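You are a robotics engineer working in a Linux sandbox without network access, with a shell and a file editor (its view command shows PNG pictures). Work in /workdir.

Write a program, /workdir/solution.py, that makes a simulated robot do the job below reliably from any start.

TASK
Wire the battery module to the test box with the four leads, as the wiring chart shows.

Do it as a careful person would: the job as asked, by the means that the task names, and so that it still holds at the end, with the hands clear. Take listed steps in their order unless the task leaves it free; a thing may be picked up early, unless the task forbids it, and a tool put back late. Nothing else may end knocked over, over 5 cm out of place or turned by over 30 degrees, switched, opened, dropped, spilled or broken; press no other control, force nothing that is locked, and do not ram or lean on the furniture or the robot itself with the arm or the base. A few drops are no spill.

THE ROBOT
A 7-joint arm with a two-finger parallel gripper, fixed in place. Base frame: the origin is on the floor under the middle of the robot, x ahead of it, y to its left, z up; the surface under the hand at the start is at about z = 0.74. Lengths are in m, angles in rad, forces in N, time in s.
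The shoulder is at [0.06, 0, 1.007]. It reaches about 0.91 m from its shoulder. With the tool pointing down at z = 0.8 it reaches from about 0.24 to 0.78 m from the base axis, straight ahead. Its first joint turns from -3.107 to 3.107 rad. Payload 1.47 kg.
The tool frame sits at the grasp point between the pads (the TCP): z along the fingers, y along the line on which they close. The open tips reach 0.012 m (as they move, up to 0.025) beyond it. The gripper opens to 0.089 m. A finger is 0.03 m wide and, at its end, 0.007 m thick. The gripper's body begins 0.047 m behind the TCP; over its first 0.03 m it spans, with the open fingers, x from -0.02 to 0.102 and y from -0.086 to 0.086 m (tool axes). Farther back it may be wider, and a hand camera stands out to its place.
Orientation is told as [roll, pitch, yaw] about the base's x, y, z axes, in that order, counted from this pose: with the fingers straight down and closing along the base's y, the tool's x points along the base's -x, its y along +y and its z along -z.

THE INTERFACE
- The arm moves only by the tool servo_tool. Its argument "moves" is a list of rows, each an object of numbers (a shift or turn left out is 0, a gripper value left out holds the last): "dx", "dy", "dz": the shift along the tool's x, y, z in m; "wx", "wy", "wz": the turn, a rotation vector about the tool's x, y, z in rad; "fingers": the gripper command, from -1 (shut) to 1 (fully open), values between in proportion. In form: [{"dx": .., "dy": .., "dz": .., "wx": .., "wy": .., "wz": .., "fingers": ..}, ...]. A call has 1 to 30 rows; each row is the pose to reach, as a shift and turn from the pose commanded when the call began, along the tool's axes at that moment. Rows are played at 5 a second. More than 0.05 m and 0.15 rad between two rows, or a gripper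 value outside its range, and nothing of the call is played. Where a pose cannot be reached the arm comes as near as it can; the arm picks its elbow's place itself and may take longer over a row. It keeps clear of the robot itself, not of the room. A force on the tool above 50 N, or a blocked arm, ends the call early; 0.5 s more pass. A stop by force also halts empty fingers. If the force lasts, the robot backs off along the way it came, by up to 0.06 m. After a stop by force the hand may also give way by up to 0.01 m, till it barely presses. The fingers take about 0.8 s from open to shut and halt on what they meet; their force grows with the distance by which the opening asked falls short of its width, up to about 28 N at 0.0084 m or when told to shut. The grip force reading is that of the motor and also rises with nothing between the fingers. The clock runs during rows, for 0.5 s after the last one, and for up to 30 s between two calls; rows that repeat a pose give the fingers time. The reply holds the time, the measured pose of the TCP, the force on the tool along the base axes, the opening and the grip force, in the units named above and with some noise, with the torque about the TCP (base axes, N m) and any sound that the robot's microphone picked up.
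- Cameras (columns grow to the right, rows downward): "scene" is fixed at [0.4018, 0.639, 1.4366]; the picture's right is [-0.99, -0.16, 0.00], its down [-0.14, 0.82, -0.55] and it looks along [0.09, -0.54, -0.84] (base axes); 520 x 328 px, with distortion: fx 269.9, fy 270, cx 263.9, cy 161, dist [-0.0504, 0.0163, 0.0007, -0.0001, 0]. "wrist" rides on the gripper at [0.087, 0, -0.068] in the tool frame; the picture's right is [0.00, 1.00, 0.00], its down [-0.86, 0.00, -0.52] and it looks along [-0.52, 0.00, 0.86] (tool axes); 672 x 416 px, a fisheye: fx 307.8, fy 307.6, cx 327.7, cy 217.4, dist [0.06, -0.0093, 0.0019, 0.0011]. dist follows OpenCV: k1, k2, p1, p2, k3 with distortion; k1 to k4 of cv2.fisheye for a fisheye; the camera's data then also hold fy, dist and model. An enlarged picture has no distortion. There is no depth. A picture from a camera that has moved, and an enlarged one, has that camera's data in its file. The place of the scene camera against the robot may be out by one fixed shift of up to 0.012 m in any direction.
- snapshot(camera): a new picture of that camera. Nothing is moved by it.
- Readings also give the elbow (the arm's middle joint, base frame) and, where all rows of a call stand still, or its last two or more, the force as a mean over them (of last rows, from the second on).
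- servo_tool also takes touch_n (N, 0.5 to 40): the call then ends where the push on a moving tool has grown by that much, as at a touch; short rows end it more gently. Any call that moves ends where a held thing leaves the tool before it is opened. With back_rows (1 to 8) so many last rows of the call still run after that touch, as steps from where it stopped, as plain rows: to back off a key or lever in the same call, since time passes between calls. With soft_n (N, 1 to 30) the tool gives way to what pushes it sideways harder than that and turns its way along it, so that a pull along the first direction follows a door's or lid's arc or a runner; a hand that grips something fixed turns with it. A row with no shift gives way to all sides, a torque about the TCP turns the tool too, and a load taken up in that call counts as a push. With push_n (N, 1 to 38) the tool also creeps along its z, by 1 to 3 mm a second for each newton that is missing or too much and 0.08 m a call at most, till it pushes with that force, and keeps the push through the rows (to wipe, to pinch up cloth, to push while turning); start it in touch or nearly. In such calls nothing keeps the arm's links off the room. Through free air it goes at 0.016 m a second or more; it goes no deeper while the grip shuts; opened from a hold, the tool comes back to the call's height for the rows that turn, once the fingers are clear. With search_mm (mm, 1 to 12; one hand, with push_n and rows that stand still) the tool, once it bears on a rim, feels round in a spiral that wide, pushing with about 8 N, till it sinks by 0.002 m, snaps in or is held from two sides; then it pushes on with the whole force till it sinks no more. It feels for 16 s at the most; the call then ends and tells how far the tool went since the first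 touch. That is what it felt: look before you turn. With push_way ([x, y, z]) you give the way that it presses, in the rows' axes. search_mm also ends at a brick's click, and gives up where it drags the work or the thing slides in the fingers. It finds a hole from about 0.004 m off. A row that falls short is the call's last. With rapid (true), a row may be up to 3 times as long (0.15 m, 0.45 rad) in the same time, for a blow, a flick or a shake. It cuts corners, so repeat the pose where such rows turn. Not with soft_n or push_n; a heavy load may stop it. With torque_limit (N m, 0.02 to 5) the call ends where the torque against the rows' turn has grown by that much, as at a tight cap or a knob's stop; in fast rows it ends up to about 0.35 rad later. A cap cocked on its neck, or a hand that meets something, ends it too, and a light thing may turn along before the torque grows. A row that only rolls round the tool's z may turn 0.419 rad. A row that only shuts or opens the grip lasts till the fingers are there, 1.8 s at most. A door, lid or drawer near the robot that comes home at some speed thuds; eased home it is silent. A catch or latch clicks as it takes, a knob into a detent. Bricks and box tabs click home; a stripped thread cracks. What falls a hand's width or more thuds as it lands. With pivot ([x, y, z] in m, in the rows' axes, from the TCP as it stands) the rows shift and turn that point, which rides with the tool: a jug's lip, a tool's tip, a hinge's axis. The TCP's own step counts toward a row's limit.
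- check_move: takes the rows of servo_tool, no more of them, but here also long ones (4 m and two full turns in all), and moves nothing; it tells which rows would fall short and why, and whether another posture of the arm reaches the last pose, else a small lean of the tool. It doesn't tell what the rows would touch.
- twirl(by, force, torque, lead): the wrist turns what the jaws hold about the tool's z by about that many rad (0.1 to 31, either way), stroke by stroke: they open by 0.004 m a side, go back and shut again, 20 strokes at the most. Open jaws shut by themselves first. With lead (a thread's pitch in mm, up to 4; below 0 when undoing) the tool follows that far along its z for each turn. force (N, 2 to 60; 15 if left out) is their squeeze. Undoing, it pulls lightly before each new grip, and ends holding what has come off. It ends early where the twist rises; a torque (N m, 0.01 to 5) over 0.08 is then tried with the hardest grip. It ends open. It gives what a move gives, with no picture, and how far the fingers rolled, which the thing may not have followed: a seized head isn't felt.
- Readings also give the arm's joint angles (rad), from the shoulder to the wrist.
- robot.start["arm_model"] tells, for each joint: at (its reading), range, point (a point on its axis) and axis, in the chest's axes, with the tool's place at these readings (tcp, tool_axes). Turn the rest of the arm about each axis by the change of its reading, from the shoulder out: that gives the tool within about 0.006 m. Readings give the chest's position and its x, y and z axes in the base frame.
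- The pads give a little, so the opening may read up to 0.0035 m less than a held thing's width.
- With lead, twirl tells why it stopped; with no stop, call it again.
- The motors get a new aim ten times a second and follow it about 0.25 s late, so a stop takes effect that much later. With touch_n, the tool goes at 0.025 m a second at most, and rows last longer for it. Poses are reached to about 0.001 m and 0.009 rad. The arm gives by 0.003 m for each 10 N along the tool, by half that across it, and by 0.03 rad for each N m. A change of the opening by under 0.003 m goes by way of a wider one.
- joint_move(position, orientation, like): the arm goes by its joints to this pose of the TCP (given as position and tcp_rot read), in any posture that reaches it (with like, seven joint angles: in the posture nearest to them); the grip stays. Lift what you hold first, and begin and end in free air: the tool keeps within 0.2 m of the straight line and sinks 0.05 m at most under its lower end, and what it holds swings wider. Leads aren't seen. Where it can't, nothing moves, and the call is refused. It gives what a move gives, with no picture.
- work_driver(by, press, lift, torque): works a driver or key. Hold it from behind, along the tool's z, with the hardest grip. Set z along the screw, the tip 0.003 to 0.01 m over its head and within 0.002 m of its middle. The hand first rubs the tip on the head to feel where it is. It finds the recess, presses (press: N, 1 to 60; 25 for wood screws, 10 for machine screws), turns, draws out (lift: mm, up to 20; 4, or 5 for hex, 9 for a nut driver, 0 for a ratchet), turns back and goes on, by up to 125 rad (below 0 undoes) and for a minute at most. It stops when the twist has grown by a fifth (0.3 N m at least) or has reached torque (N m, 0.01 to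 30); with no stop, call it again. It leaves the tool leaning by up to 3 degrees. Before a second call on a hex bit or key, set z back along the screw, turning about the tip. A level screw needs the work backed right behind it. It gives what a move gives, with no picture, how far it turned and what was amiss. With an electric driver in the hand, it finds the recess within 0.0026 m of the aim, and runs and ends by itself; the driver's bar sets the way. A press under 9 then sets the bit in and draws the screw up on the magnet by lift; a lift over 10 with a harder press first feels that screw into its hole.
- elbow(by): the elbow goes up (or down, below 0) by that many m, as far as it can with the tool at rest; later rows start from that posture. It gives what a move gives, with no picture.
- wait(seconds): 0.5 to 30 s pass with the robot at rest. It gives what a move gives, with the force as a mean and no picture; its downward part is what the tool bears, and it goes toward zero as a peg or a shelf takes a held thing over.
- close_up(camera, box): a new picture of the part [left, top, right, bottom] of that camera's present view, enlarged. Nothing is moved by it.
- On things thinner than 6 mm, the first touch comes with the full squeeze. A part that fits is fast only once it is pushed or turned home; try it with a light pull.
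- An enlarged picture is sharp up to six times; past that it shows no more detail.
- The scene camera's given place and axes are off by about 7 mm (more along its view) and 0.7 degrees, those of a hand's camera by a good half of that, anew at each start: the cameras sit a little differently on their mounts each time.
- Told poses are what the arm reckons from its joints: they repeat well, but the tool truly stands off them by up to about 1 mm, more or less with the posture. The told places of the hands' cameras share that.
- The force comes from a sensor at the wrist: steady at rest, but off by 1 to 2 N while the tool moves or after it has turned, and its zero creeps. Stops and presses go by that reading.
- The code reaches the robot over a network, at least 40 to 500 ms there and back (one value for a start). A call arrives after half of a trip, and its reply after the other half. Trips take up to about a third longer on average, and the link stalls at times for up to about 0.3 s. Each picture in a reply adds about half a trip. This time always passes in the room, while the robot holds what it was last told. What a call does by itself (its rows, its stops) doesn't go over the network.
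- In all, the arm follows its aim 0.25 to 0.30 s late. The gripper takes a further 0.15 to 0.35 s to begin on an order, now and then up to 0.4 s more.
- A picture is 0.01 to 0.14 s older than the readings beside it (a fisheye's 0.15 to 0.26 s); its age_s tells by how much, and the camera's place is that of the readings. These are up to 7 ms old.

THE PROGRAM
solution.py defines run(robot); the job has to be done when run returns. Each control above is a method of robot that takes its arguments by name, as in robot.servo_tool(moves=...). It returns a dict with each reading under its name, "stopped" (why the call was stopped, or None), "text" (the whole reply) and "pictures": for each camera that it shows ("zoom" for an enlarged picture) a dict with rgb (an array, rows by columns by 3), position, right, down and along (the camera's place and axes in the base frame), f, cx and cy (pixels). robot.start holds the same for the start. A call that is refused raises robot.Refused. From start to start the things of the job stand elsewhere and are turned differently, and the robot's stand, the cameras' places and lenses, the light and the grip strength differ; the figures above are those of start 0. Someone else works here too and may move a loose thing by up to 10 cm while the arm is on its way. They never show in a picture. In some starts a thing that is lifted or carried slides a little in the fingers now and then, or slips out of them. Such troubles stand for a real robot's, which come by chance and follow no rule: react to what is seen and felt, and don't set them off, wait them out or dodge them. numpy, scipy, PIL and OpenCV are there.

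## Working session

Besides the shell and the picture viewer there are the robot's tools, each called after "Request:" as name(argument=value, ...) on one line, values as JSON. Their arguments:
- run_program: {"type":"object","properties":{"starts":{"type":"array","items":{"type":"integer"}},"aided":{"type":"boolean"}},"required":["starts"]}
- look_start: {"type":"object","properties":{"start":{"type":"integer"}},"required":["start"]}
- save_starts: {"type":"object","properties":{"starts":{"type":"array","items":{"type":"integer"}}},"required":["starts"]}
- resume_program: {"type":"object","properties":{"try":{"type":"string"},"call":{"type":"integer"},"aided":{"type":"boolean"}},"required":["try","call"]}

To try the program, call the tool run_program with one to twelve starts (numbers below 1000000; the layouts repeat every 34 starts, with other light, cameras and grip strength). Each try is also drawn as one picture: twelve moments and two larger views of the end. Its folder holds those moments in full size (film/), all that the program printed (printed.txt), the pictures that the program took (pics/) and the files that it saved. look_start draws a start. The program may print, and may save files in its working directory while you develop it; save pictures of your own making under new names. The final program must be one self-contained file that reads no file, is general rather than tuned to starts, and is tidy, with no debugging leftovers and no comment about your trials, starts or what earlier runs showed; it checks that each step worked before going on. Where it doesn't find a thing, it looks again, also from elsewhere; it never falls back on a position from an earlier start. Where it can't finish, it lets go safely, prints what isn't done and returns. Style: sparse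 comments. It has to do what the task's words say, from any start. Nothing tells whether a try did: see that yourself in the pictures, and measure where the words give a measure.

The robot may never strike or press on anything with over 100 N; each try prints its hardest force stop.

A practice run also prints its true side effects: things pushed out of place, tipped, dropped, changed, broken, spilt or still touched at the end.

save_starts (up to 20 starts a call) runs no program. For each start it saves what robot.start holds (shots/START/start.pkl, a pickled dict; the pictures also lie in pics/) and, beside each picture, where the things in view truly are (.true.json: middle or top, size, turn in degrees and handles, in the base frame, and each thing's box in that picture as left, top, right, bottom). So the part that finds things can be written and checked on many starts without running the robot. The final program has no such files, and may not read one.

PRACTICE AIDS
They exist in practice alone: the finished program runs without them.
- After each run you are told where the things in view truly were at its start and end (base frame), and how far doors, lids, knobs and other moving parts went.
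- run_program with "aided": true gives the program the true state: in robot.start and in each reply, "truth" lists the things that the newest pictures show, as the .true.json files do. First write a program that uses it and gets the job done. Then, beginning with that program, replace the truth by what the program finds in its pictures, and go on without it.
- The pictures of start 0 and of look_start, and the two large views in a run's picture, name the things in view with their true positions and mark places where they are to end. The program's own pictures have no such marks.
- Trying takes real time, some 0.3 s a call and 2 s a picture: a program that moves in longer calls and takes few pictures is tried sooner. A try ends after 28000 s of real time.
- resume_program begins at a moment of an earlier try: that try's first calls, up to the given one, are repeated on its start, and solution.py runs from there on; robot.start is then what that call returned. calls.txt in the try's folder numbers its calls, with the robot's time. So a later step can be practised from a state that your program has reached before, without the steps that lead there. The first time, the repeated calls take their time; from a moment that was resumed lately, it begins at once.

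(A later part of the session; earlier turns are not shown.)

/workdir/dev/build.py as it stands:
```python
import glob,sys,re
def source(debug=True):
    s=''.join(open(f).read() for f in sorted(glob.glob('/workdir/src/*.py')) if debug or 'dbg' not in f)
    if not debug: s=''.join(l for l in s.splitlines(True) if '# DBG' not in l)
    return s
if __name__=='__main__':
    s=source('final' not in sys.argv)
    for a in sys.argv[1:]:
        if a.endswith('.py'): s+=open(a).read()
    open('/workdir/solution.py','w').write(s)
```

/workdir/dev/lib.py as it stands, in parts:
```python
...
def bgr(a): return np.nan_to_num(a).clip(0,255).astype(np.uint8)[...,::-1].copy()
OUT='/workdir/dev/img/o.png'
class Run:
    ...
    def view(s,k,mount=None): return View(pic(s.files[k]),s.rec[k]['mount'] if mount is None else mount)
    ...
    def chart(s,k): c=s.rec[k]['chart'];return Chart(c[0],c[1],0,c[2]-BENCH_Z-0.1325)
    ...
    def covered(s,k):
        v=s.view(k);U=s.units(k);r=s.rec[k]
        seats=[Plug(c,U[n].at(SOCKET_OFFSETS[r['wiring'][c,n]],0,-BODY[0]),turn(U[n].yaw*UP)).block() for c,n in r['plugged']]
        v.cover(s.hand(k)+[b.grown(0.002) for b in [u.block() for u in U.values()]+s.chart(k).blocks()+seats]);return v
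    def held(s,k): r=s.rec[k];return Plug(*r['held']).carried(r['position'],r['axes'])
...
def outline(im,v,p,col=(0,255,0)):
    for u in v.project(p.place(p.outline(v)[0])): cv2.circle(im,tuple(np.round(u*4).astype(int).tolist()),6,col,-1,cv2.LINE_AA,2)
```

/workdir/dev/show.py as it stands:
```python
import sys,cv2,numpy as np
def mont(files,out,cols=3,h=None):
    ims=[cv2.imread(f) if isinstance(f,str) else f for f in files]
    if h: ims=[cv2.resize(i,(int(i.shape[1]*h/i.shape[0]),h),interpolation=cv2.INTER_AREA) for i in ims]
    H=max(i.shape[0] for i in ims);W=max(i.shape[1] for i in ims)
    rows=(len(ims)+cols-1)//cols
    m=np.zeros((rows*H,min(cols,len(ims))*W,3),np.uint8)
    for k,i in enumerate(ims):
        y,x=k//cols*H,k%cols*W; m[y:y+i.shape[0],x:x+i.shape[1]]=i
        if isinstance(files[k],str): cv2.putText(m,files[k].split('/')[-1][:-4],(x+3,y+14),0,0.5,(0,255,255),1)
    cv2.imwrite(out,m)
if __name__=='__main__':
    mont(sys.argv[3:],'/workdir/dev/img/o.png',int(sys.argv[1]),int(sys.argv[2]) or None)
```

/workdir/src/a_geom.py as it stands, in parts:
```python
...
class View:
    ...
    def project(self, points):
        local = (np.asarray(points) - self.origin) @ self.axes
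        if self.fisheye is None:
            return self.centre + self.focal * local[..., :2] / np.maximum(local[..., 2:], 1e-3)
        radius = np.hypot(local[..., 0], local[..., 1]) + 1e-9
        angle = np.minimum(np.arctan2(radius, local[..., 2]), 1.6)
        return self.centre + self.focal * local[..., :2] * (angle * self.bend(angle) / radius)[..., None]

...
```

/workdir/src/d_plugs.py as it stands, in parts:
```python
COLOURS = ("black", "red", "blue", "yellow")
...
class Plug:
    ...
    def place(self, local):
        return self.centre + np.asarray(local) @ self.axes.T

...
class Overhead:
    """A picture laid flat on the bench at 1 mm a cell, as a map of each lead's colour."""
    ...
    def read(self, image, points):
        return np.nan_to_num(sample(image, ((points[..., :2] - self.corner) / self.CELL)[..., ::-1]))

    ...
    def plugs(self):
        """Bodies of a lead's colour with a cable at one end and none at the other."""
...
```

```bash
cd /workdir; grep -v '^  \.' runs/012*/log.txt | grep -v '^order\|^chart\|^unit' | awk '/^PIC/{p=$2;next}{print "#"p,$0}' | cut -c1-230
```

```text
#8 mount [0.0016 0.0003 -0.004 -0.002 0.0017 0.0008] 0.0001398 24 ('module', array([0.5988, 0.1258, 0.7841]), np.float64(-78.1)) ('box', array([ 0.6235, -0.1259,  0.7974]), np.float64(-93.0))
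#8 wiring {('black', 'module'): 3, ('red', 'module'): 1, ('blue', 'module'): 2, ('yellow', 'module'): 0, ('black', 'box'): 1, ('red', 'box'): 0, ('blue', 'box'): 3, ('yellow', 'box'): 2}
#9 scan black[0.753 0.377 0.746] -15 s2.5 q0.91; black[0.738 0.336 0.746] -15 s2.5 q0.97; red[0.605 0.38  0.746] -28 s2.5 q0.93; red[0.623 0.42  0.746] -28 s2.5 q0.85; blue[ 0.692 -0.396  0.746] -41 s2.7 q0.99; blue[ 0.665 -0.431 
#10 scan blue[ 0.688 -0.398  0.746] -36 s2.8 q1.00; blue[ 0.662 -0.433  0.746] -36 s2.8 q1.00; yellow[ 0.568 -0.36   0.746] 6 s2.5 q1.00; yellow[ 0.564 -0.316  0.746] 5 s2.2 q0.95;
#11 scan black[0.752 0.38  0.746] -21 s2.6 q0.99; black[0.736 0.339 0.746] -22 s2.4 q0.99; red[0.605 0.382 0.746] -27 s2.8 q0.77; red[0.624 0.422 0.746] -26 s2.8 q0.94;
#11 CHOICE black module [0.7358 0.3388 0.7465] (0.0, 0.26, 0.0, 0.004, 0.024, 0.0) 0.578 True
#12 scan
#12 TROUBLE the black plug is not where it was seen
#13 scan black[0.752 0.377 0.746] -20 s2.7 q1.00; red[0.836 0.581 0.746] -9 s1.7 q0.65;
#13 CHOICE black module [0.7519 0.3765 0.7465] (0.0, 0.26, 0.15, 0.004, 0.024, 0.0) 0.99 True
#14 scan
#14 TROUBLE the black plug is not where it was seen
#15 scan red[0.855 0.581 0.746] -8 s2.0 q0.64; red[0.835 0.582 0.746] 174 s1.8 q0.68;
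#16 scan red[0.625 0.418 0.746] -27 s2.8 q0.95; red[0.605 0.379 0.746] -25 s2.1 q0.97; red[0.888 0.579 0.746] -4 s1.8 q0.73;
#17 scan red[0.605 0.383 0.746] -27 s2.8 q0.90; red[0.624 0.422 0.746] -26 s2.8 q0.82;
#18 scan red[0.603 0.381 0.746] -26 s2.8 q1.00; red[0.622 0.42  0.746] -25 s2.8 q0.97;
#19 scan red[0.605 0.38  0.746] -28 s2.5 q0.89; red[0.624 0.419 0.746] -28 s2.5 q0.86; blue[ 0.692 -0.396  0.746] -41 s2.7 q1.00; blue[ 0.665 -0.431  0.746] -41 s2.6 q1.00; yellow[ 0.571 -0.357  0.746] 3 s2.3 q0.94;
#20 scan red[0.601 0.378 0.746] -24 s2.4 q0.90; blue[ 0.659 -0.429  0.746] -40 s1.8 q0.96; yellow[ 0.568 -0.358  0.746] -1 s2.4 q0.94; yellow[ 0.563 -0.314  0.746] 2 s2.3 q1.00;
#21 scan blue[ 0.69  -0.394  0.746] -38 s2.8 q1.00; blue[ 0.663 -0.429  0.746] -39 s2.8 q1.00;
#22 scan blue[ 0.686 -0.395  0.746] -36 s2.8 q1.00; blue[ 0.66  -0.43   0.746] -37 s2.8 q1.00; yellow[ 0.566 -0.357  0.746] 5 s2.7 q0.98; yellow[ 0.562 -0.314  0.746] 4 s2.7 q1.00;
#23 scan blue[ 0.662 -0.433  0.746] -36 s2.8 q1.00; blue[ 0.688 -0.397  0.746] -35 s2.8 q1.00; yellow[ 0.568 -0.36   0.746] 5 s2.5 q1.00; yellow[ 0.564 -0.316  0.746] 6 s2.2 q0.97;
#23 trace black 8 63
#24 scan black[0.739 0.336 0.746] -18 s2.6 q1.00; black[0.754 0.377 0.746] -17 s2.6 q1.00; red[0.606 0.379 0.746] -27 s2.8 q1.00; red[0.626 0.419 0.746] -26 s2.8 q1.00; red[0.885 0.58  0.746] -3 s2.0 q0.73; red[0.836 0.581 0.746] 
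#25 scan red[0.607 0.381 0.746] -26 s2.8 q1.00; red[0.627 0.421 0.746] -25 s2.8 q1.00;
#26 scan black[0.738 0.339 0.746] -20 s2.7 q1.00; black[0.754 0.38  0.746] -19 s2.7 q1.00; red[0.605 0.383 0.746] -27 s2.8 q0.88; red[0.625 0.423 0.746] -25 s2.8 q1.00;
#27 scan black[0.75  0.38  0.746] -18 s2.8 q1.00; black[0.734 0.339 0.746] -19 s2.8 q1.00; red[0.603 0.382 0.746] -28 s2.8 q0.98; red[0.622 0.422 0.746] -24 s2.8 q1.00; red[0.834 0.586 0.746] 172 s2.1 q0.80;
#27 trace black 4 61
#27 FETCH black end [0.4915 0.3392 0.7425] pinch [0.5586 0.3176 0.7425] 0.3672 (0.0, 0.0, 0.0, 0.0, 0.022, 0.0) 0.002216 goal [0.4209 0.235 0.7465]
#28 scan black[0.594 0.291 0.746] 8 s2.4 q1.00; black[0.61  0.326 0.746] 7 s2.0 q0.98;
#29 scan black[0.615 0.324 0.746] 6 s2.5 q0.97; black[0.598 0.289 0.746] 5 s2.5 q0.77; red[0.606 0.378 0.746] -24 s2.8 q0.97; red[0.625 0.417 0.746] -23 s2.8 q0.97; red[0.889 0.577 0.746] 1 s1.9 q0.65; red[0.834 0.579 0.746] 178 s
#30 scan black[0.6   0.291 0.746] 5 s2.4 q0.92; black[0.616 0.326 0.746] 5 s2.2 q0.76; red[0.606 0.381 0.746] -25 s2.8 q1.00; red[0.626 0.42  0.746] -26 s2.8 q1.00; red[0.837 0.585 0.746] 176 s1.8 q0.80; red[0.877 0.583 0.746] -4 
#31 scan black[0.598 0.293 0.746] 6 s2.2 q0.62; black[0.615 0.329 0.746] 4 s2.0 q0.61; red[0.605 0.383 0.746] -25 s2.8 q0.82; red[0.624 0.423 0.746] -25 s2.8 q0.82;
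#32 scan black[0.596 0.293 0.746] 5 s2.6 q0.96; black[0.612 0.328 0.746] 5 s2.5 q0.97; red[0.603 0.383 0.746] -25 s2.8 q1.00; red[0.623 0.422 0.746] -25 s2.8 q1.00; red[0.88  0.584 0.746] -7 s2.3 q0.65; red[0.835 0.586 0.746] 174 
#32 trace black 4 27
#32 FETCH black end [0.5942 0.2912 0.7465] pinch [0.5515 0.2964 0.8083] 0.2436 (0.0, 0.0, 0.0, 0.0, 0.022, 0.0) 0.6326 goal [0.4498 0.3553 0.7465]
#32 TROUBLE the black cable was missed
#33 scan black[0.613 0.326 0.746] 6 s2.4 q1.00; black[0.596 0.291 0.746] 4 s2.2 q0.97; red[0.622 0.419 0.746] -22 s2.8 q0.99; red[0.603 0.38  0.746] -23 s2.7 q1.00;
#33 CHOICE black module [0.6126 0.326 0.7465] (0.0, 0.15, 0.0, 0.008, 0.024, 0.0) 0.3195 True
#34 scan black[0.598 0.292 0.746] 4 s2.0 q0.94; red[0.604 0.381 0.746] -26 s2.8 q1.00;
#34 TROUBLE the black plug is not where it was seen
#35 scan black[0.597 0.291 0.746] 4 s2.5 q1.00; red[0.604 0.38  0.746] -25 s2.8 q1.00; red[0.623 0.419 0.746] -23 s2.8 q0.99;
#35 CHOICE red module [0.6045 0.3806 0.7465] (0.0, 0.15, 0.0, 0.008, 0.024, 0.0) 0.06864 True
#36 scan red[0.605 0.381 0.746] -26 s2.8 q1.00; red[0.624 0.42  0.746] -26 s2.8 q1.00;
#36 grasp [0.6051 0.3807 0.7465] -26.33 free 0.7457 [-0.0076 -0.0055 1.] 1 ((0.0, 0.15, 0.0, 0.008, 0.024, 0.0), 0.29, True)
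#37 held red [-0.008 -0. 0.0233] change [0.0071 0.0002 -0.0045 0.0194 -0.1194 0.0032] 0.7927 0.9302
#37 lay (array([ 0.48347557, -0.03441595,  0.7465    ]), np.float64(0.22893539951690633))
#38 scan red[ 0.478 -0.038  0.746] -23 s2.8 q0.98; yellow[ 0.564 -0.316  0.746] 1 s2.4 q0.99;
#38 CHOICE red module [0.6244 0.4201 0.7465] (0.0, 0.15, 0.0, 0.008, 0.024, 0.0) 0.06864 True
#39 scan
#39 TROUBLE the red plug is not where it was seen
#40 scan red[0.572 0.365 0.746] 54 s2.8 q0.99;
#40 CHOICE red box [0.4782 -0.0378 0.7465] (0.0, 0.15, 0.0, 0.008, 0.024, 0.0) 0.2184 True
#41 scan red[ 0.48  -0.036  0.746] -23 s2.8 q0.71;
#41 grasp [0.4796 -0.0363 0.7465] -22.67 free 0.7487 [-0.0682 -0.2601 0.9632] 0.7093 ((0.0, 0.15, 0.0, 0.008, 0.02, 0.002), 0.47, True)
#42 held red [-0.0087 -0. 0.0237] change [0.0015 -0.0003 0.0003 0.0121 0.0221 0.0052] 0.8659 0.8659
#43 held red [-0.0103 -0.0003 0.0235] change [0.0041 0.0001 -0.0038 0.0004 -0.0751 0.0038] 0.7229 0.869
#43 hole -0.0002416 0.001799 target [0.5311 -0.0486 0.8132]
#43 in [-0.0006 0.0007 0.0017] False
#43 pushed {} [-0.0055 0.0006 0.0031] False
#43 pushed {} [-0.0111 0.0004 0.0048] True
#43 CHOICE red module [0.5716 0.3649 0.7465] (0.0, 0.15, 0.0, 0.008, 0.024, 0.0) 0.2535 True
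#44 scan red[0.572 0.367 0.746] 53 s2.8 q0.73;
#44 grasp [0.5722 0.3666 0.7465] 53.23 free 0.746 [-0.0286 -0.0237 0.9993] 1 ((0.0, 0.15, 0.0, 0.008, 0.02, 0.002), 0.79, True)
#45 held red [-0.0076 -0. 0.0223] change [0.001 0.0002 -0.0015 -0.0243 0.0047 0.0009] 0.8333 0.8333
#46 held red [-0.0083 0.0002 0.0239] change [-0.0011 0. 0.0008 -0.0138 0.0122 0.0087] 0.9157 0.9157
#46 hole 0.0004944 0.0005651 target [0.5048 0.13 0.8071]
#46 in [0.0004 -0.0003 0.0006] False
#46 pushed {} [-0.0022 -0.0003 0.0011] True
#46 CHOICE blue box [0.6617 -0.4326 0.7465] (0.0, 0.15, 0.0, 0.008, 0.024, 0.0) 0.1603 True
#47 scan blue[ 0.661 -0.43   0.746] -37 s2.8 q1.00; blue[ 0.688 -0.395  0.746] -37 s2.8 q1.00;
#47 grasp [0.6614 -0.4304 0.7465] -36.76 free 0.7457 [-0.012 -0.0038 0.9999] 1 ((0.0, 0.15, 0.0, 0.004, 0.02, -0.002), 0.89, True)
#48 held blue [-0.0052 0. 0.0229] change [0.0041 -0.0003 -0.0029 0.0035 -0.0321 0.0041] 0.9167 0.9167
#49 held blue [-0.0088 -0.0003 0.0264] change [-0.0003 0.0003 0.0001 -0.0032 -0.003 0.0009] 0.869 0.869
#49 hole 0.001077 -1.081e-05 target [0.5284 -0.1919 0.8099]
#49 in [0.0014 0.0001 0.0007] False
#49 pushed {} [-0.0042 0.0003 0.0019] True
#49 CHOICE blue module [0.6875 -0.3951 0.7465] (0.0, 0.15, 0.0, 0.008, 0.024, 0.0) 0.2663 True
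#50 scan blue[ 0.685 -0.384  0.746] -16 s2.8 q1.00;
#50 grasp [0.685 -0.3842 0.7465] -16.28 free 0.7479 [0.0792 0.0127 0.9968] 1 ((0.0, 0.15, 0.0, 0.008, 0.024, 0.0), 0.33, True)
#51 scan blue[ 0.687 -0.384  0.746] -16 s2.8 q0.88;
#51 grasp [0.6866 -0.3838 0.7465] -15.94 free 0.7475 [0.0859 0.0017 0.9963] 1 ((0.0, 0.15, 0.0, 0.008, 0.024, 0.0), 0.14, True)
#52 held blue [-0.0068 0. 0.0229] change [0.0045 -0.0001 -0.004 0.012 -0.2615 0.0032] 0.7619 0.8851
#52 lay (array([0.48033091, 0.29556906, 0.7465    ]), np.float64(0.25162600328647294))
#53 scan
#54 scan black[0.595 0.292 0.746] 4 s2.5 q0.94; blue[0.413 0.273 0.746] 142 s2.5 q0.82;
#54 CHOICE blue module [0.413 0.2729 0.7465] (0.0, 0.05, -0.15, 0.004, 0.024, 0.0) 0.9072 True
#55 scan
#55 TROUBLE the blue plug is not where it was seen
#56 scan black[0.614 0.328 0.746] 7 s2.6 q1.00; black[0.598 0.293 0.746] 4 s2.0 q1.00;
#57 scan black[0.611 0.327 0.746] 6 s2.6 q1.00; black[0.595 0.292 0.746] 4 s2.5 q0.97;
#58 scan black[0.61  0.324 0.746] 6 s2.4 q0.90; yellow[ 0.566 -0.356  0.746] -3 s2.5 q0.97; yellow[ 0.563 -0.314  0.746] 2 s2.3 q0.99;
#59 scan
#60 scan black[0.613 0.329 0.746] 4 s2.4 q0.82;
#61 scan black[0.615 0.322 0.746] 3 s2.5 q0.77; yellow[ 0.571 -0.357  0.746] -2 s2.4 q1.00;
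#62 scan yellow[ 0.566 -0.357  0.746] -0 s2.8 q0.99; yellow[ 0.562 -0.314  0.746] 4 s2.7 q1.00;
#63 scan
#64 scan yellow[ 0.567 -0.359  0.746] 1 s2.7 q1.00; yellow[ 0.564 -0.316  0.746] 6 s2.2 q1.00;
#64 trace blue 8 48
#65 scan black[0.614 0.325 0.746] 8 s2.6 q0.95; black[0.598 0.291 0.746] 7 s2.6 q0.97; blue[0.417 0.272 0.746] 148 s2.3 q0.84;
#66 scan black[0.616 0.328 0.746] 6 s2.6 q1.00; black[0.599 0.293 0.746] 5 s2.4 q1.00; blue[0.417 0.274 0.746] 144 s2.3 q0.89;
#67 scan black[0.615 0.33  0.746] 5 s2.5 q1.00; black[0.598 0.295 0.746] 3 s2.4 q0.98; blue[0.416 0.275 0.746] 142 s2.6 q0.65;
#68 scan black[0.611 0.329 0.746] 4 s2.7 q0.99; black[0.595 0.294 0.746] 4 s2.6 q0.97; blue[0.415 0.274 0.746] 144 s2.8 q0.87;
#68 trace blue 4 11
#68 FETCH blue end [0.4388 0.2486 0.7526] pinch [0.4534 0.1744 0.7581] -1.409 (0.0, 0.0, 0.0, 0.0, 0.022, 0.0) 0.3187 goal [0.4532 -0.0047 0.7465]
#69 scan blue[0.422 0.114 0.746] 110 s2.1 q0.79;
#70 scan black[0.612 0.323 0.746] 11 s2.7 q0.91; blue[0.425 0.111 0.746] 120 s2.7 q0.88;
#71 scan black[0.615 0.327 0.746] 9 s2.6 q0.92; black[0.598 0.292 0.746] 3 s2.3 q0.96; blue[0.425 0.112 0.746] 111 s2.5 q0.85;
#72 scan blue[0.424 0.112 0.746] 110 s2.7 q0.99;
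#73 scan black[0.612 0.33  0.746] 6 s2.8 q1.00; black[0.596 0.295 0.746] 5 s2.8 q1.00; blue[0.424 0.112 0.746] 117 s2.5 q1.00;
#73 trace blue 4 35
#73 FETCH blue end [0.4216 0.1141 0.7465] pinch [0.4318 0.0219 0.7591] 1.552 (0.0, 0.0, 0.0, 0.0, 0.022, 0.0) 0.1984 goal [0.4843 -0.1244 0.7465]
#74 scan black[ 0.728 -0.369  0.746] 13 s2.0 q0.57; blue[ 0.518 -0.062  0.746] 112 s2.5 q1.00;
#74 CHOICE blue module [0.5182 -0.0622 0.7465] (0.0, -0.1, -0.3, -0.002, 0.02, 0.002) 2.306 False
#75 scan blue[ 0.531 -0.05   0.746] 105 s2.8 q1.00;
#75 grasp [0.5314 -0.05 0.7465] 105 free 0.7466 [-0.0143 -0.2787 0.9603] 1 None
#75 TROUBLE there is no room to take the blue plug
#76 scan blue[ 0.532 -0.05   0.746] 105 s2.7 q1.00;
#76 CHOICE yellow box [0.5671 -0.3589 0.7465] (0.0, 0.15, 0.0, 0.008, 0.024, 0.0) 0 True
#77 scan yellow[ 0.567 -0.356  0.746] 1 s2.8 q1.00;
#77 grasp [0.567 -0.3559 0.7465] 0.6713 free 0.7436 [0.0165 -0.0208 0.9996] 0.9885 ((0.0, 0.15, 0.0, 0.008, 0.02, -0.002), 0.4300000071525574, True)
#78 held yellow [-0.0086 0. 0.0234] change [0.0048 0.0002 -0.003 0.0001 -0.0401 0.0022] 0.9167 0.9167
#78 lay (array([ 0.48347557, -0.03441595,  0.7465    ]), np.float64(-0.07106460048309367))
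#79 scan yellow[ 0.465 -0.025  0.746] 57 s2.7 q0.97; yellow[ 0.56  -0.308  0.746] -39 s2.6 q1.00;
#79 CHOICE yellow box [0.4647 -0.0246 0.7465] (0.0, 0.15, 0.0, 0.008, 0.024, 0.0) 0 True
#80 scan blue[ 0.53  -0.044  0.746] 102 s2.0 q0.65; yellow[ 0.466 -0.021  0.746] 53 s2.7 q0.67;
#80 grasp [0.4656 -0.0209 0.7465] 53.3 free 0.7439 [-0.1801 -0.0735 0.9809] 0.9412 ((0.0, 0.15, 0.0, 0.008, 0.02, 0.002), 0.5, True)
#81 held yellow [-0.0079 -0. 0.023] change [-0.002 0.0002 0.003 -0.0153 0.2346 0.0104] 0.5663 0.8481
#82 held yellow [-0.0063 0.0002 0.0197] change [-0.0017 0.0002 0.0007 -0.0238 0.0214 0.026] 0.7125 0.7125
#82 hole 0.001289 0.0002 target [0.5305 -0.1444 0.8001]
#82 in [0.004 -0.001 -0.0002] False
#82 pushed {} [-0.0005 -0.0007 -0.0001] True
#82 CHOICE yellow module [0.5603 -0.3077 0.7465] (0.0, 0.05, 0.15, 0.008, 0.024, 0.0) 0.5599 True
#83 scan yellow[ 0.55  -0.304  0.746] -29 s2.8 q1.00;
#83 grasp [0.5502 -0.3036 0.7465] -29.46 free 0.7454 [-0.0193 0.0397 0.999] 1 ((0.0, 0.15, 0.0, 0.008, 0.02, -0.002), 0.57, True)
#84 held yellow [-0.0092 0. 0.0226] change [0.0039 -0.0001 -0.0027 0.0153 -0.0429 0.0025] 0.8929 0.8929
#85 held yellow [-0.0126 -0.0001 0.0258] change [0.0015 -0. -0.0012 0.016 -0.0283 0.0029] 0.9405 0.9405
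#85 hole 0.0008297 0.001709 target [0.4895 0.1782 0.8128]
#85 in [-0.0002 0.0005 0.0015] False
#85 pushed {} [-0.0036 0.0004 0.0025] False
#85 pushed {} [-0.0127 -0.0013 0.0049] True
#86 scan
#87 scan
#88 scan
#89 scan
#89 trace blue 4 51
#89 FETCH blue end [0.5304 -0.0439 0.7465] pinch [0.4396 -0.1166 0.7425] -0.389 (3.141592653589793, 0.0, 0.0, 0.0, 0.022, 0.0) 0.1854 goal [0.4258 -0.275 0.7465]
#90 scan blue[ 0.529 -0.19   0.746] 95 s2.3 q0.90;
#91 scan blue[ 0.529 -0.192  0.746] 95 s1.9 q0.96;
#92 scan
#93 scan
#94 scan
#94 trace blue 4 59
#94 FETCH blue end [0.5291 -0.1896 0.7465] pinch [0.464 -0.2069 0.7687] 0.8367 (0.0, 0.0, 0.0, 0.0, 0.022, 0.0) 0.03381 goal [0.4238 -0.065 0.7465]
#95 scan black[ 0.6   -0.51   0.746] -8 s2.2 q0.55; blue[ 0.529 -0.189  0.746] 89 s2.7 q0.89;
#96 scan
#97 scan
#98 scan
#99 scan blue[ 0.53  -0.187  0.746] 87 s1.8 q0.84;
#99 trace blue 4 40
#99 FETCH blue end [0.5289 -0.1891 0.7465] pinch [0.4784 -0.2476 0.7425] 0.2218 (0.0, 0.0, 0.0, 0.0, 0.022, 0.0) 0.02975 goal [0.4235 -0.035 0.7465]
#100 scan blue[ 0.532 -0.173  0.746] -49 s2.3 q0.68;
#101 scan blue[ 0.528 -0.171  0.746] -43 s2.2 q0.99;
#102 scan blue[ 0.531 -0.172  0.746] -41 s2.3 q0.99;
#103 scan blue[ 0.531 -0.17   0.746] -38 s2.6 q0.80;
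#104 scan blue[ 0.529 -0.168  0.746] -38 s2.4 q1.00;
#104 trace blue 4 33
#104 FETCH blue end [0.5325 -0.1729 0.7465] pinch [0.4407 -0.1779 0.7433] 0.319 (0.0, 0.0, 0.0, 0.0, 0.022, 0.0) 0.2901 goal [0.4232 -0.005 0.7465]
#105 scan blue[ 0.529 -0.166  0.746] -52 s1.8 q0.82;
#106 scan blue[ 0.529 -0.17   0.746] -46 s2.4 q0.99;
#107 scan blue[ 0.531 -0.17   0.746] -44 s2.4 q0.97;
#108 scan blue[ 0.531 -0.168  0.746] -41 s2.4 q0.93;
#109 scan blue[ 0.53  -0.167  0.746] -41 s2.1 q1.00;
#109 trace blue 4 29
#109 FETCH blue end [0.5287 -0.1663 0.7465] pinch [0.3915 -0.1919 0.7426] 0.4143 (0.0, 0.0, 0.0, 0.0, 0.022, 0.0) 0.3111 goal [0.4223 0.085 0.7465]
#110 scan blue[ 0.526 -0.163  0.746] -64 s2.5 q0.98;
#110 CHOICE black module [0.612 0.3297 0.7465] (0.0, 0.15, 0.0, 0.008, 0.024, 0.0) 0.3195 True
#111 scan black[0.598 0.292 0.746] 2 s2.2 q0.99; black[0.614 0.327 0.746] 4 s2.2 q1.00;
#111 grasp [0.6139 0.3269 0.7465] 3.717 free 0.7435 [0.0274 -0.0086 0.9996] 0.9885 ((0.0, 0.15, 0.0, 0.008, 0.024, 0.0), 0.32, True)
#112 held black [-0.0081 -0. 0.0242] change [0.0037 0.0001 -0.0026 0.0085 -0.0319 0.0051] 0.8571 0.8571
#112 lay (array([ 0.48347557, -0.03441595,  0.7465    ]), np.float64(0.22893539951690633))
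#113 scan blue[ 0.529 -0.172  0.746] -59 s2.0 q0.66;
#113 CHOICE black box [0.5999 -0.5095 0.7465] (0.0, 0.15, 0.0, 0.008, 0.024, 0.0) 0 True
#114 scan
#114 TROUBLE the black plug is not where it was seen
#115 scan
#115 CHOICE black box [0.7282 -0.3689 0.7465] (0.0, 0.26, 0.0, 0.004, 0.024, 0.0) 0.21 True
#116 scan
#116 TROUBLE the black plug is not where it was seen
#117 scan
```

View /workdir/runs/012_start5/film.png

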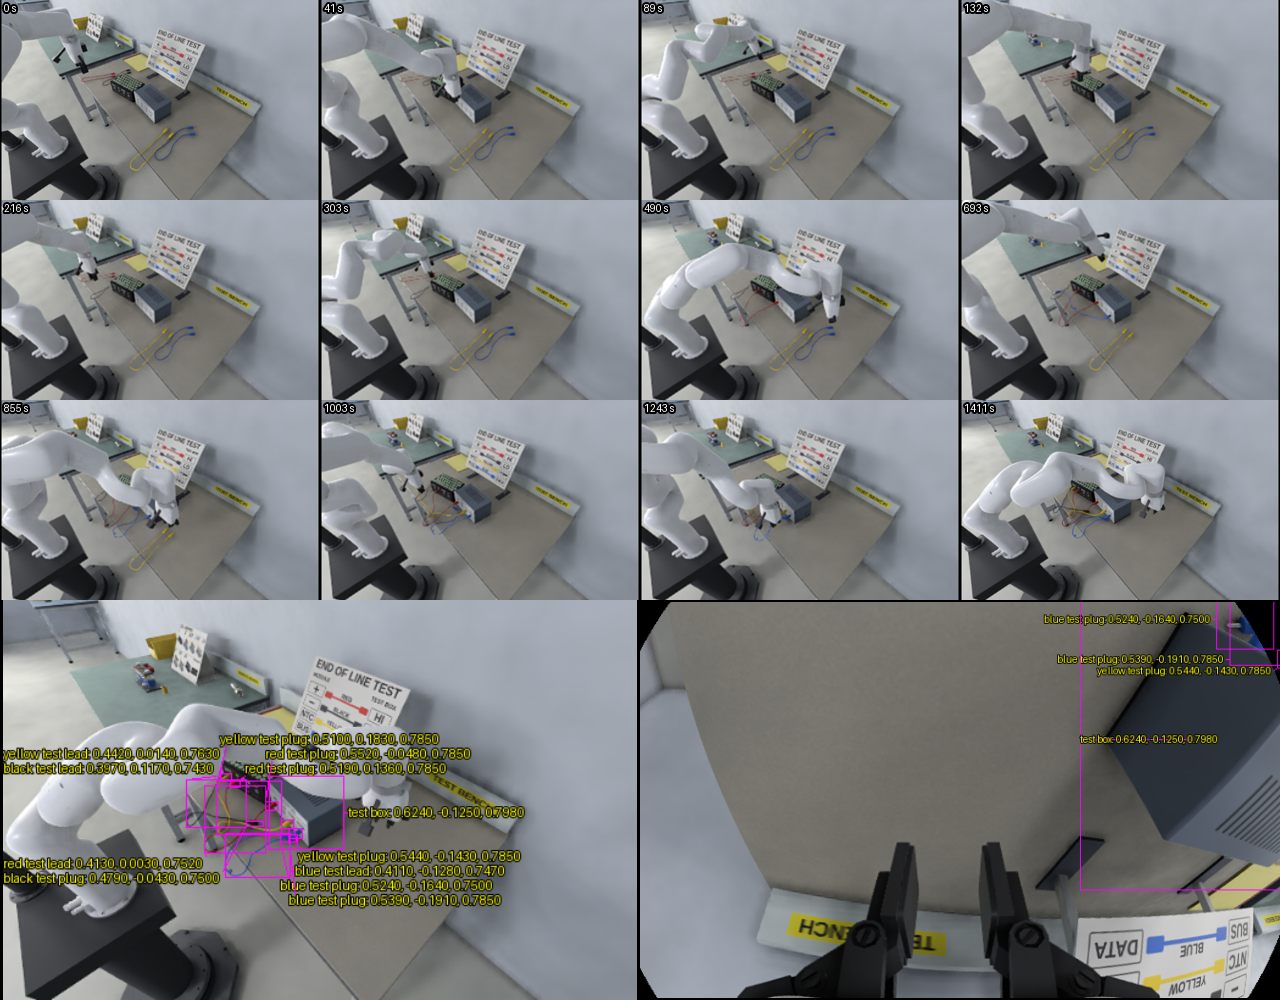

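```bash
cd /workdir; cat > dev/t_det.py <<'E'
exec(open('/workdir/dev/lib.py').read())
r=Run(sys.argv[1]);ims=[]
for k in map(int,sys.argv[2:]):
    v=r.covered(k);t=time.time();o=Overhead(v,r.chart(k));t1=time.time();P=o.plugs();t2=time.time()
    print(k,f'{t1-t:.1f} {t2-t1:.1f}',*[f"{p.colour}{p.centre.round(3)} {np.degrees(p.yaw):.0f} s{p.score:.1f} q{p.quality:.2f};" for p in P])
    im=r.im(k,1)
    for p in P: outline(im,v,p)
    m=bgr(o.rgb)//2;m[~o.known]//=3
    for c,col in zip(COLOURS,((255,255,255),(0,0,255),(255,80,0),(0,255,255))): m=np.maximum(m,(o.maps[c][...,None]*col).astype(np.uint8))
    m=m[::-1,::-1];f=min(330/m.shape[0],400/m.shape[1])
    ims+=[cv2.resize(im,None,fx=330/im.shape[0],fy=330/im.shape[0],interpolation=cv2.INTER_AREA),cv2.resize(m,None,fx=f,fy=f,interpolation=cv2.INTER_AREA)]
mont(ims,OUT,4)
E
python3 dev/t_det.py 012 12 14 34 55 74 95
```

```text
12 0.1 0.2 black[0.753 0.377 0.746] -22 s2.5 q0.83; black[0.739 0.335 0.746] -22 s2.4 q0.60;
14 0.0 0.2 black[0.757 0.376 0.746] -21 s2.5 q0.60;
34 0.0 0.2 black[0.598 0.292 0.746] 4 s2.0 q0.95; red[0.604 0.381 0.746] -26 s2.8 q1.00;
55 0.0 0.0
74 0.1 0.2 blue[ 0.518 -0.062  0.746] 112 s2.5 q1.00;
95 0.2 0.2 blue[ 0.529 -0.189  0.746] 89 s2.7 q0.88;
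```

View /workdir/dev/img/o.png

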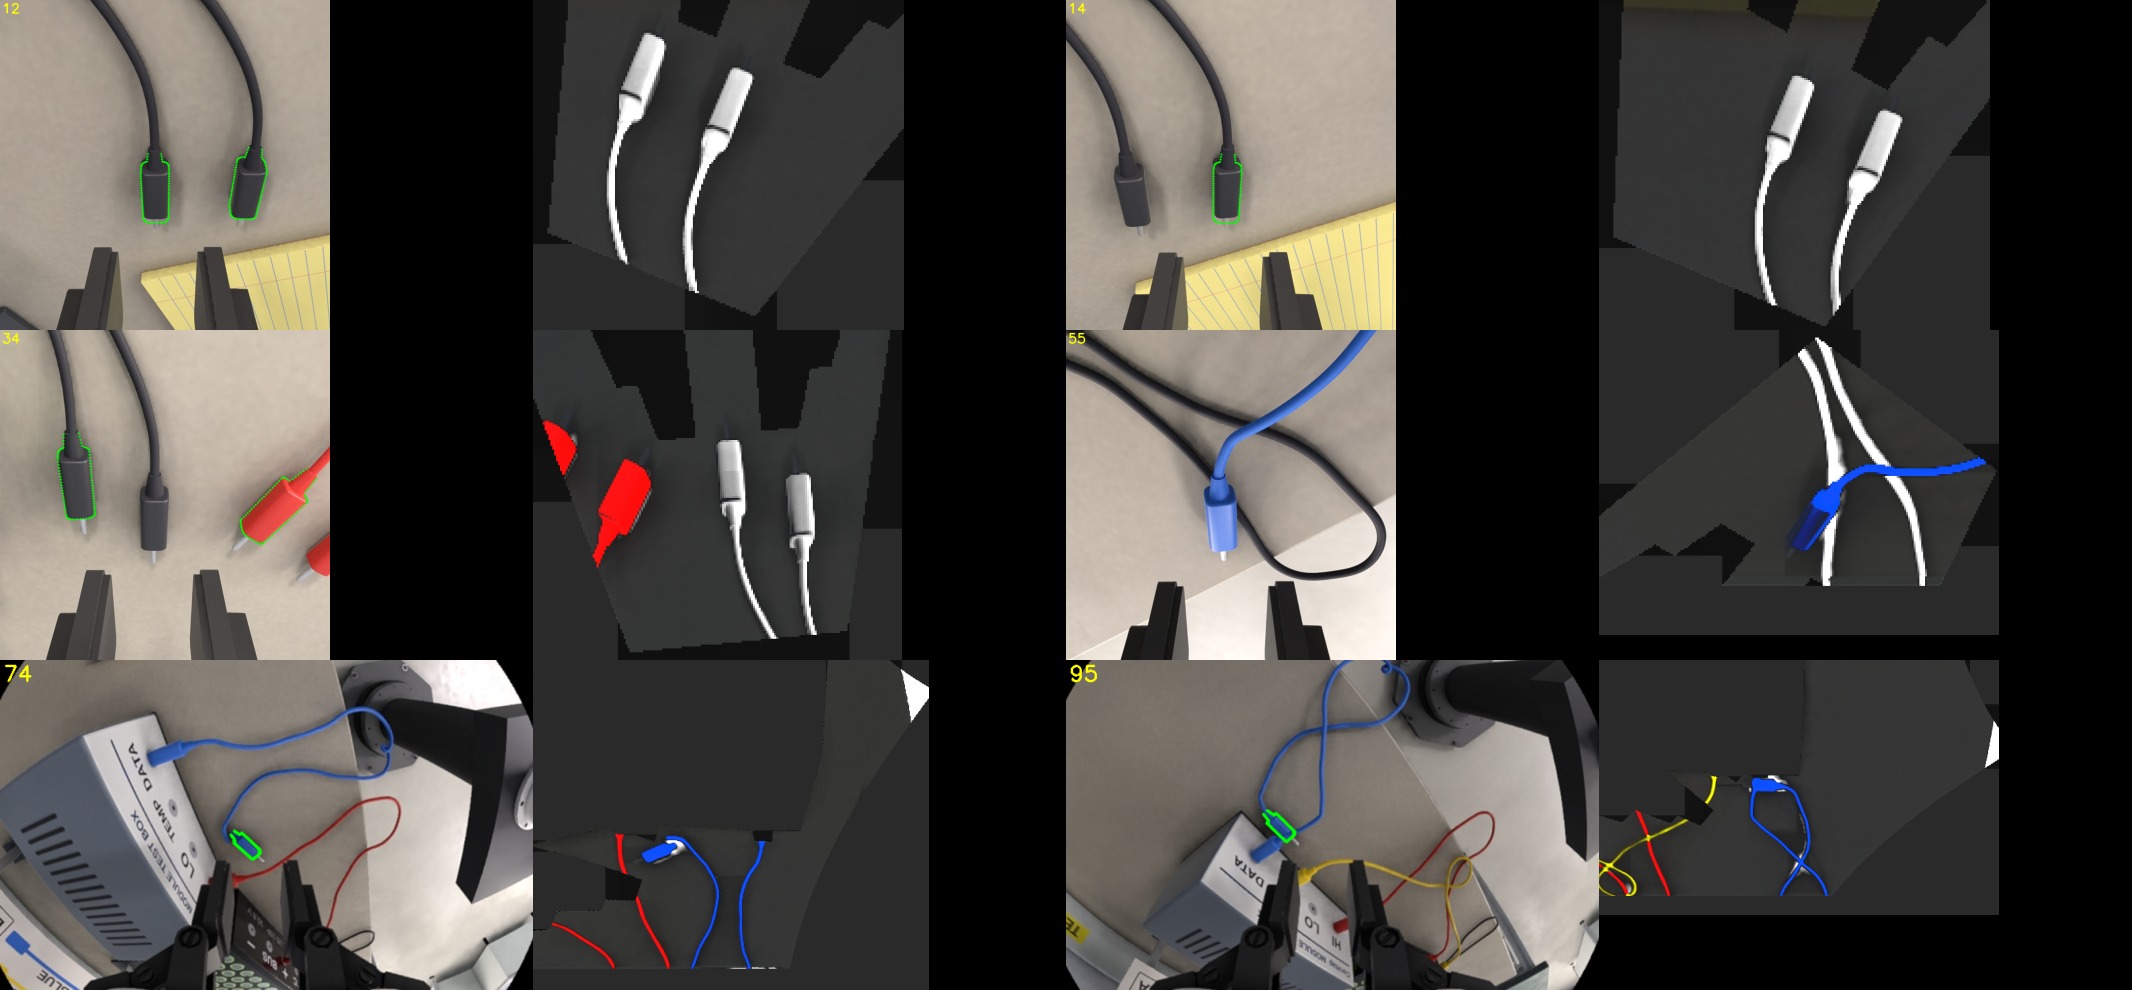

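```bash
cd /workdir; cat > dev/t_held.py <<'E'
exec(open('/workdir/dev/lib.py').read())
r=Run(sys.argv[1]);ims=[]
for k in map(int,sys.argv[2:]):
    v=r.view(k);g=r.held(k);im=r.im(k,0.8);outline(im,v,g)
    for u in v.project(g.place([[0.029,0,0],[0.0145,0,0.0064],[-0.0145,0,0.0064],[-0.025,0,0.0028]])): cv2.circle(im,tuple(np.round(u).astype(int).tolist()),3,(255,0,255),-1)
    ims.append(im)
mont(ims,OUT,4,480)
E
python3 dev/t_held.py 012 37 42 45 48 52 78 81 112
```

```text
(no output)
```

View /workdir/dev/img/o.png

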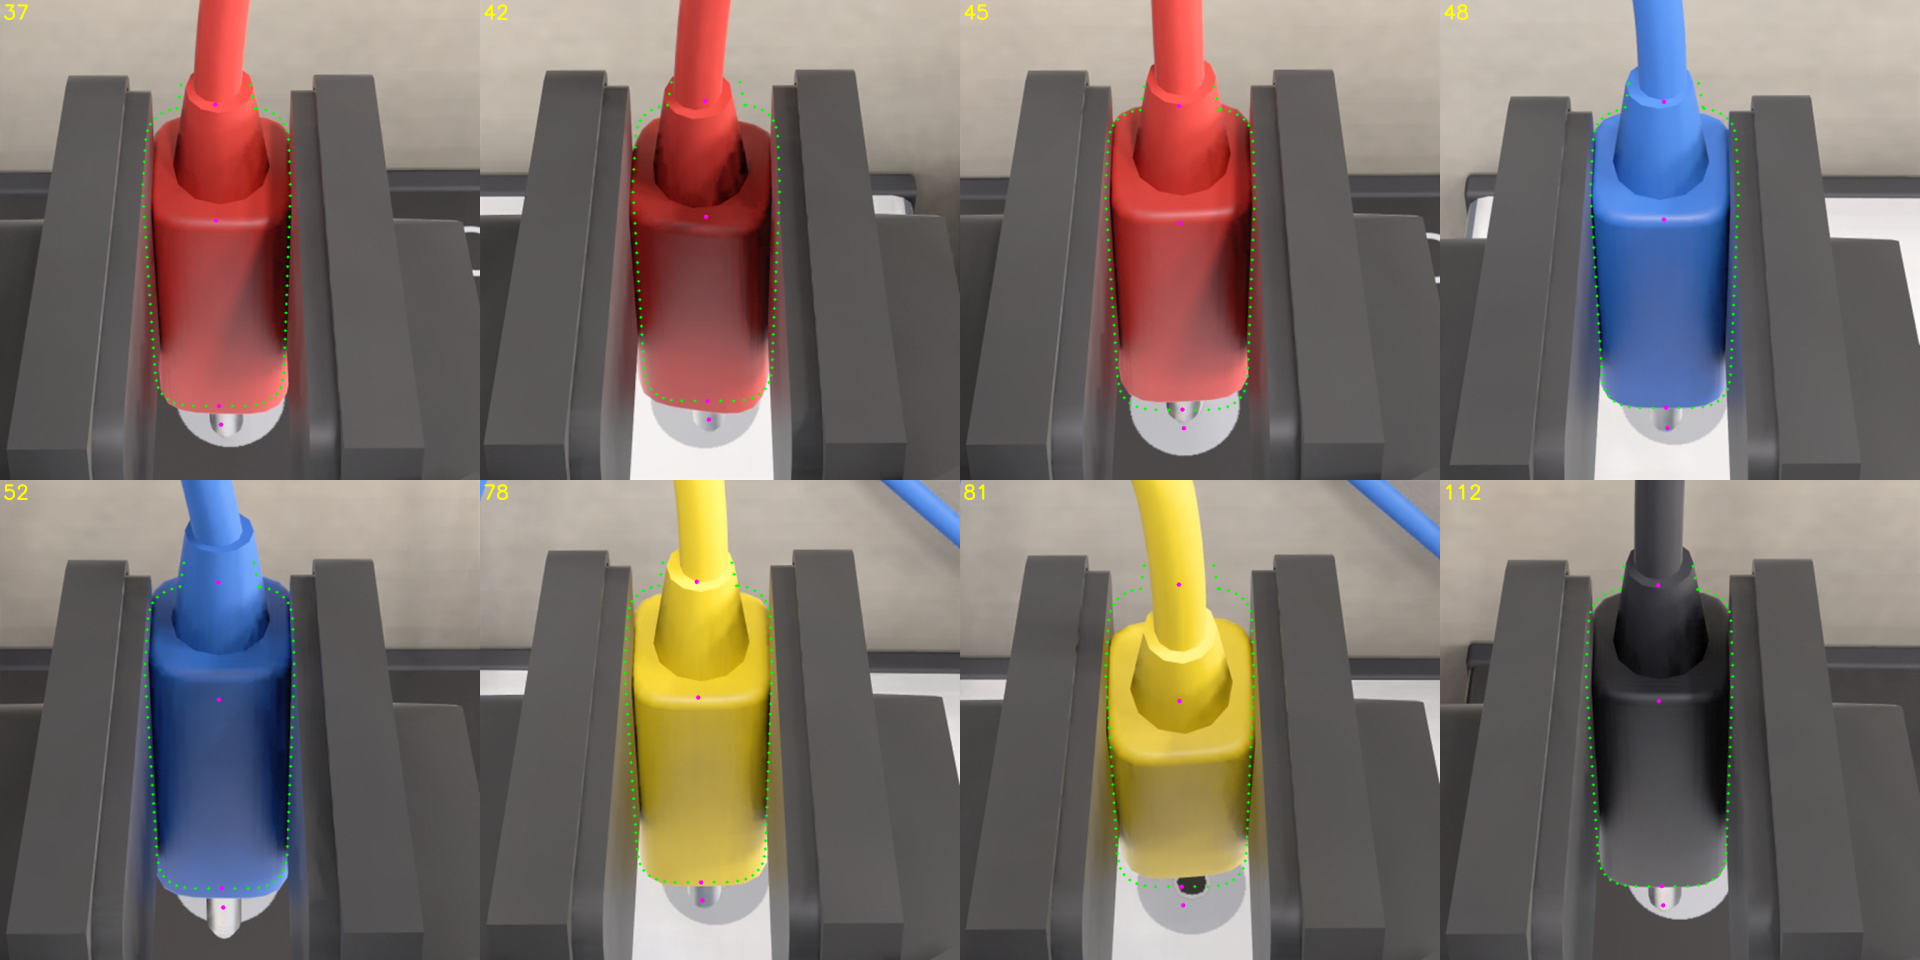

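```bash
cd /workdir; sed -n '/^PIC 46/,/^PIC 53/p' runs/012*/log.txt | cut -c1-125 | sed 's/ q \[.*\]//' ; grep -n -m3 -B1 '^PIC \(9\|11\|12\)$' runs/012*/log.txt | cut -c1-40
```

```text
PIC 46
held red [-0.0083 0.0002 0.0239] change [-0.0011 0. 0.0008 -0.0138 0.0122 0.0087] 0.9157 0.9157
hole 0.0004944 0.0005651 target [0.5048 0.13 0.8071]
  . 472.7 [0.4862 0.1257 0.807] [0.037, -0.162, 0.199] F [-0.2, 0.2, 0.1] w 0.0129   
  . 473.9 [0.4867 0.1264 0.8069] [0.042, -0.17, 0.19] F [0.0, -0.2, -0.1] w 0.0129   
  . 477.1 [0.5044 0.1302 0.8065] [0.044, -0.166, 0.19] F [4.4, 1.4, -3.2] w 0.0129 stopped in ro
in [0.0004 -0.0003 0.0006] False
  . 479.1 [0.5069 0.1308 0.806] [0.044, -0.153, 0.193] F [-17.8, -2.7, 6.5] w 0.0129  snap 
pushed {} [-0.0022 -0.0003 0.0011] True
  . 480.1 [0.5068 0.1309 0.806] [0.042, -0.155, 0.192] F [-9.7, -1.9, 0.7] w 0.0129   
  . 482.8 [0.5068 0.1308 0.806] [0.042, -0.154, 0.194] F [0.4, -0.1, -0.1] w 0.0259   
  . 484.2 [0.5079 0.1303 0.8272] [0.04, -0.168, 0.185] F [0.0, 0.1, -0.4] w 0.0259   
  . 485.6 [0.4954 0.1243 0.9048] [0.04, -0.169, 0.183] F [0.1, 0.0, -0.2] w 0.0259   
CHOICE blue box [0.6617 -0.4326 0.7465] (0.0, 0.15, 0.0, 0.008, 0.024, 0.0) 0.1603 True
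  . 489.5 [0.6354 -0.4134 0.9061] [0.0, -0.147, -0.633] F [0.1, 0.8, -0.3] w 0.0259   
  . 491.2 [0.6352 -0.4128 0.907] [-0.002, -0.153, -0.63] F [0.2, 0.7, 0.1] w 0.0237   
  . 495.2 [0.6442 -0.4196 0.8369] [-0.002, -0.153, -0.63] F [-0.7, 0.2, 0.4] w 0.0237   
PIC 47
scan blue[ 0.661 -0.43   0.746] -37 s2.8 q1.00; blue[ 0.688 -0.395  0.746] -37 s2.8 q1.00;
grasp [0.6614 -0.4304 0.7465] -36.76 free 0.7457 [-0.012 -0.0038 0.9999] 1 ((0.0, 0.15, 0.0, 0.004, 0.02, -0.002), 0.89, True
  . 498.9 [0.6449 -0.4214 0.8372] [-0.002, -0.154, -0.639] F [-0.5, 0.1, 0.0] w 0.0196   
  . 502.2 [0.6518 -0.4259 0.7876] [-0.002, -0.154, -0.639] F [0.1, 0.1, -0.1] w 0.0196   
  . 504.8 [0.6536 -0.4263 0.7683] [-0.002, -0.154, -0.639] F [-0.4, 0.0, 0.1] w 0.0196   
  . 506.9 [0.6536 -0.4264 0.7685] [-0.002, -0.154, -0.639] F [-0.2, 0.1, 0.2] w 0.0129   
  . 508.6 [0.6447 -0.4205 0.8462] [0.0, -0.15, -0.64] F [0.3, -0.2, -0.2] w 0.0129   
  . 523.1 [0.4564 -0.1887 0.848] [-0.004, -0.152, -0.052] F [0.1, -0.3, 0.0] w 0.0129   
PIC 48
held blue [-0.0052 0. 0.0229] change [0.0041 -0.0003 -0.0029 0.0035 -0.0321 0.0041] 0.9167 0.9167
  . 526.4 [0.4779 -0.1907 0.8096] [0.0, -0.119, -0.05] F [-0.1, 0.0, -0.6] w 0.0129   
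  . 528.4 [0.5024 -0.1909 0.81] [0.002, -0.119, -0.061] F [0.2, -0.1, -0.2] w 0.0129   
PIC 49
held blue [-0.0088 -0.0003 0.0264] change [-0.0003 0.0003 0.0001 -0.0032 -0.003 0.0009] 0.869 0.869
hole 0.001077 -1.081e-05 target [0.5284 -0.1919 0.8099]
  . 530.6 [0.5089 -0.191 0.8099] [-0.005, -0.114, -0.059] F [0.0, -0.1, -0.1] w 0.0129   
  . 531.8 [0.5106 -0.1909 0.8099] [-0.005, -0.114, -0.059] F [-0.1, -0.4, 0.0] w 0.0129   
  . 535.2 [0.527 -0.1919 0.8092] [0.005, -0.105, -0.063] F [-1.1, 0.2, -0.2] w 0.0129 stopped in
in [0.0014 0.0001 0.0007] False
  . 537.3 [0.5326 -0.1924 0.808] [0.005, -0.093, -0.06] F [-17.6, 3.4, 5.2] w 0.0129  snap 
pushed {} [-0.0042 0.0003 0.0019] True
  . 538.4 [0.5326 -0.1923 0.8078] [0.002, -0.098, -0.06] F [-8.9, 0.7, -0.6] w 0.0129   
  . 540.8 [0.5325 -0.1923 0.8077] [0.002, -0.098, -0.06] F [0.0, 0.0, 0.2] w 0.0259   
  . 542.2 [0.5363 -0.1921 0.8311] [0.004, -0.11, -0.059] F [0.4, 0.0, 0.1] w 0.0259   
  . 543.6 [0.5274 -0.1915 0.904] [0.002, -0.11, -0.059] F [0.4, 0.2, 0.0] w 0.0259   
CHOICE blue module [0.6875 -0.3951 0.7465] (0.0, 0.15, 0.0, 0.008, 0.024, 0.0) 0.2663 True
  . 551.5 [0.6616 -0.3751 0.9069] [0.0, -0.148, -0.644] F [0.4, -0.5, -0.3] w 0.0259   
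  . 553 [0.6608 -0.3758 0.906] [0.0, -0.155, -0.635] F [0.3, -0.8, 0.0] w 0.0244   
  . 556.9 [0.6699 -0.3823 0.8371] [0.0, -0.157, -0.635] F [0.3, 0.4, 0.0] w 0.0244   
PIC 50
scan blue[ 0.685 -0.384  0.746] -16 s2.8 q1.00;
grasp [0.685 -0.3842 0.7465] -16.28 free 0.7479 [0.0792 0.0127 0.9968] 1 ((0.0, 0.15, 0.0, 0.008, 0.024, 0.0), 0.33, True)
  . 559.7 [0.6614 -0.3754 0.9063] [0.0, -0.155, -0.635] F [-0.1, 0.1, -0.2] w 0.0244   
  . 567.3 [0.6536 -0.3747 0.9064] [-0.004, -0.152, -0.287] F [-0.6, 1.0, 0.0] w 0.0244   
  . 568.4 [0.6533 -0.3749 0.9061] [0.009, -0.147, -0.279] F [-0.6, 1.2, 0.2] w 0.0244   
  . 572.2 [0.6639 -0.3792 0.8372] [0.009, -0.148, -0.278] F [0.0, 0.0, 0.3] w 0.0244   
PIC 51
scan blue[ 0.687 -0.384  0.746] -16 s2.8 q0.88;
grasp [0.6866 -0.3838 0.7465] -15.94 free 0.7475 [0.0859 0.0017 0.9963] 1 ((0.0, 0.15, 0.0, 0.008, 0.024, 0.0), 0.14, True)
  . 574 [0.6653 -0.3774 0.8373] [-0.004, -0.152, -0.277] F [0.4, 0.1, 0.0] w 0.0244   
  . 577.2 [0.6717 -0.3795 0.7878] [-0.004, -0.152, -0.276] F [0.2, -0.1, 0.1] w 0.0244   
  . 579.8 [0.6768 -0.381 0.7681] [-0.004, -0.152, -0.276] F [-0.4, 0.3, -0.2] w 0.0244   
  . 582.1 [0.6768 -0.381 0.7681] [-0.003, -0.152, -0.284] F [-0.2, 0.1, -0.1] w 0.0129   
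  . 583.9 [0.6637 -0.3767 0.8466] [-0.003, -0.152, -0.284] F [0.0, 0.2, -0.3] w 0.0129   
  . 607 [0.442 0.0236 0.8463] [-0.002, -0.145, 0.169] F [-0.2, -0.8, -0.2] w 0.0129   
  . 610 [0.4421 0.0686 0.8471] [0.002, -0.154, 0.213] F [0.3, -0.4, -0.1] w 0.0129   
PIC 52
held blue [-0.0068 0. 0.0229] change [0.0045 -0.0001 -0.004 0.012 -0.2615 0.0032] 0.7619 0.8851
lay (array([0.48033091, 0.29556906, 0.7465    ]), np.float64(0.25162600328647294))
  . 623.6 [0.4734 0.2937 0.8531] [-0.018, 0.112, 0.251] F [0.0, -1.7, -0.1] w 0.0129   
  . 627.6 [0.4731 0.2935 0.7757] [-0.016, 0.112, 0.25] F [0.4, -1.0, -0.4] w 0.0129   
  . 628.7 [0.4729 0.2938 0.776] [-0.016, 0.112, 0.251] F [0.4, -0.7, -0.3] w 0.0129   
  . 630.7 [0.4729 0.2938 0.776] [-0.016, 0.112, 0.25] F [0.2, 0.4, -0.1] w 0.0259   
  . 632.1 [0.4746 0.2953 0.7956] [-0.016, 0.112, 0.25] F [0.6, 0.0, -0.2] w 0.0259   
  . 633.8 [0.4869 0.2994 0.9049] [-0.016, 0.112, 0.25] F [0.3, 0.0, -0.8] w 0.0259   
PIC 53
41-  . 52.6 [0.6541 -0.0018 1.0507] [0.0
42:PIC 9
--
49-  . 65.8 [0.5892 0.3481 1.0061] [-0.0
50:PIC 11
--
55-  . 77.1 [0.709 0.3491 0.8363] [0.002
56:PIC 12
```

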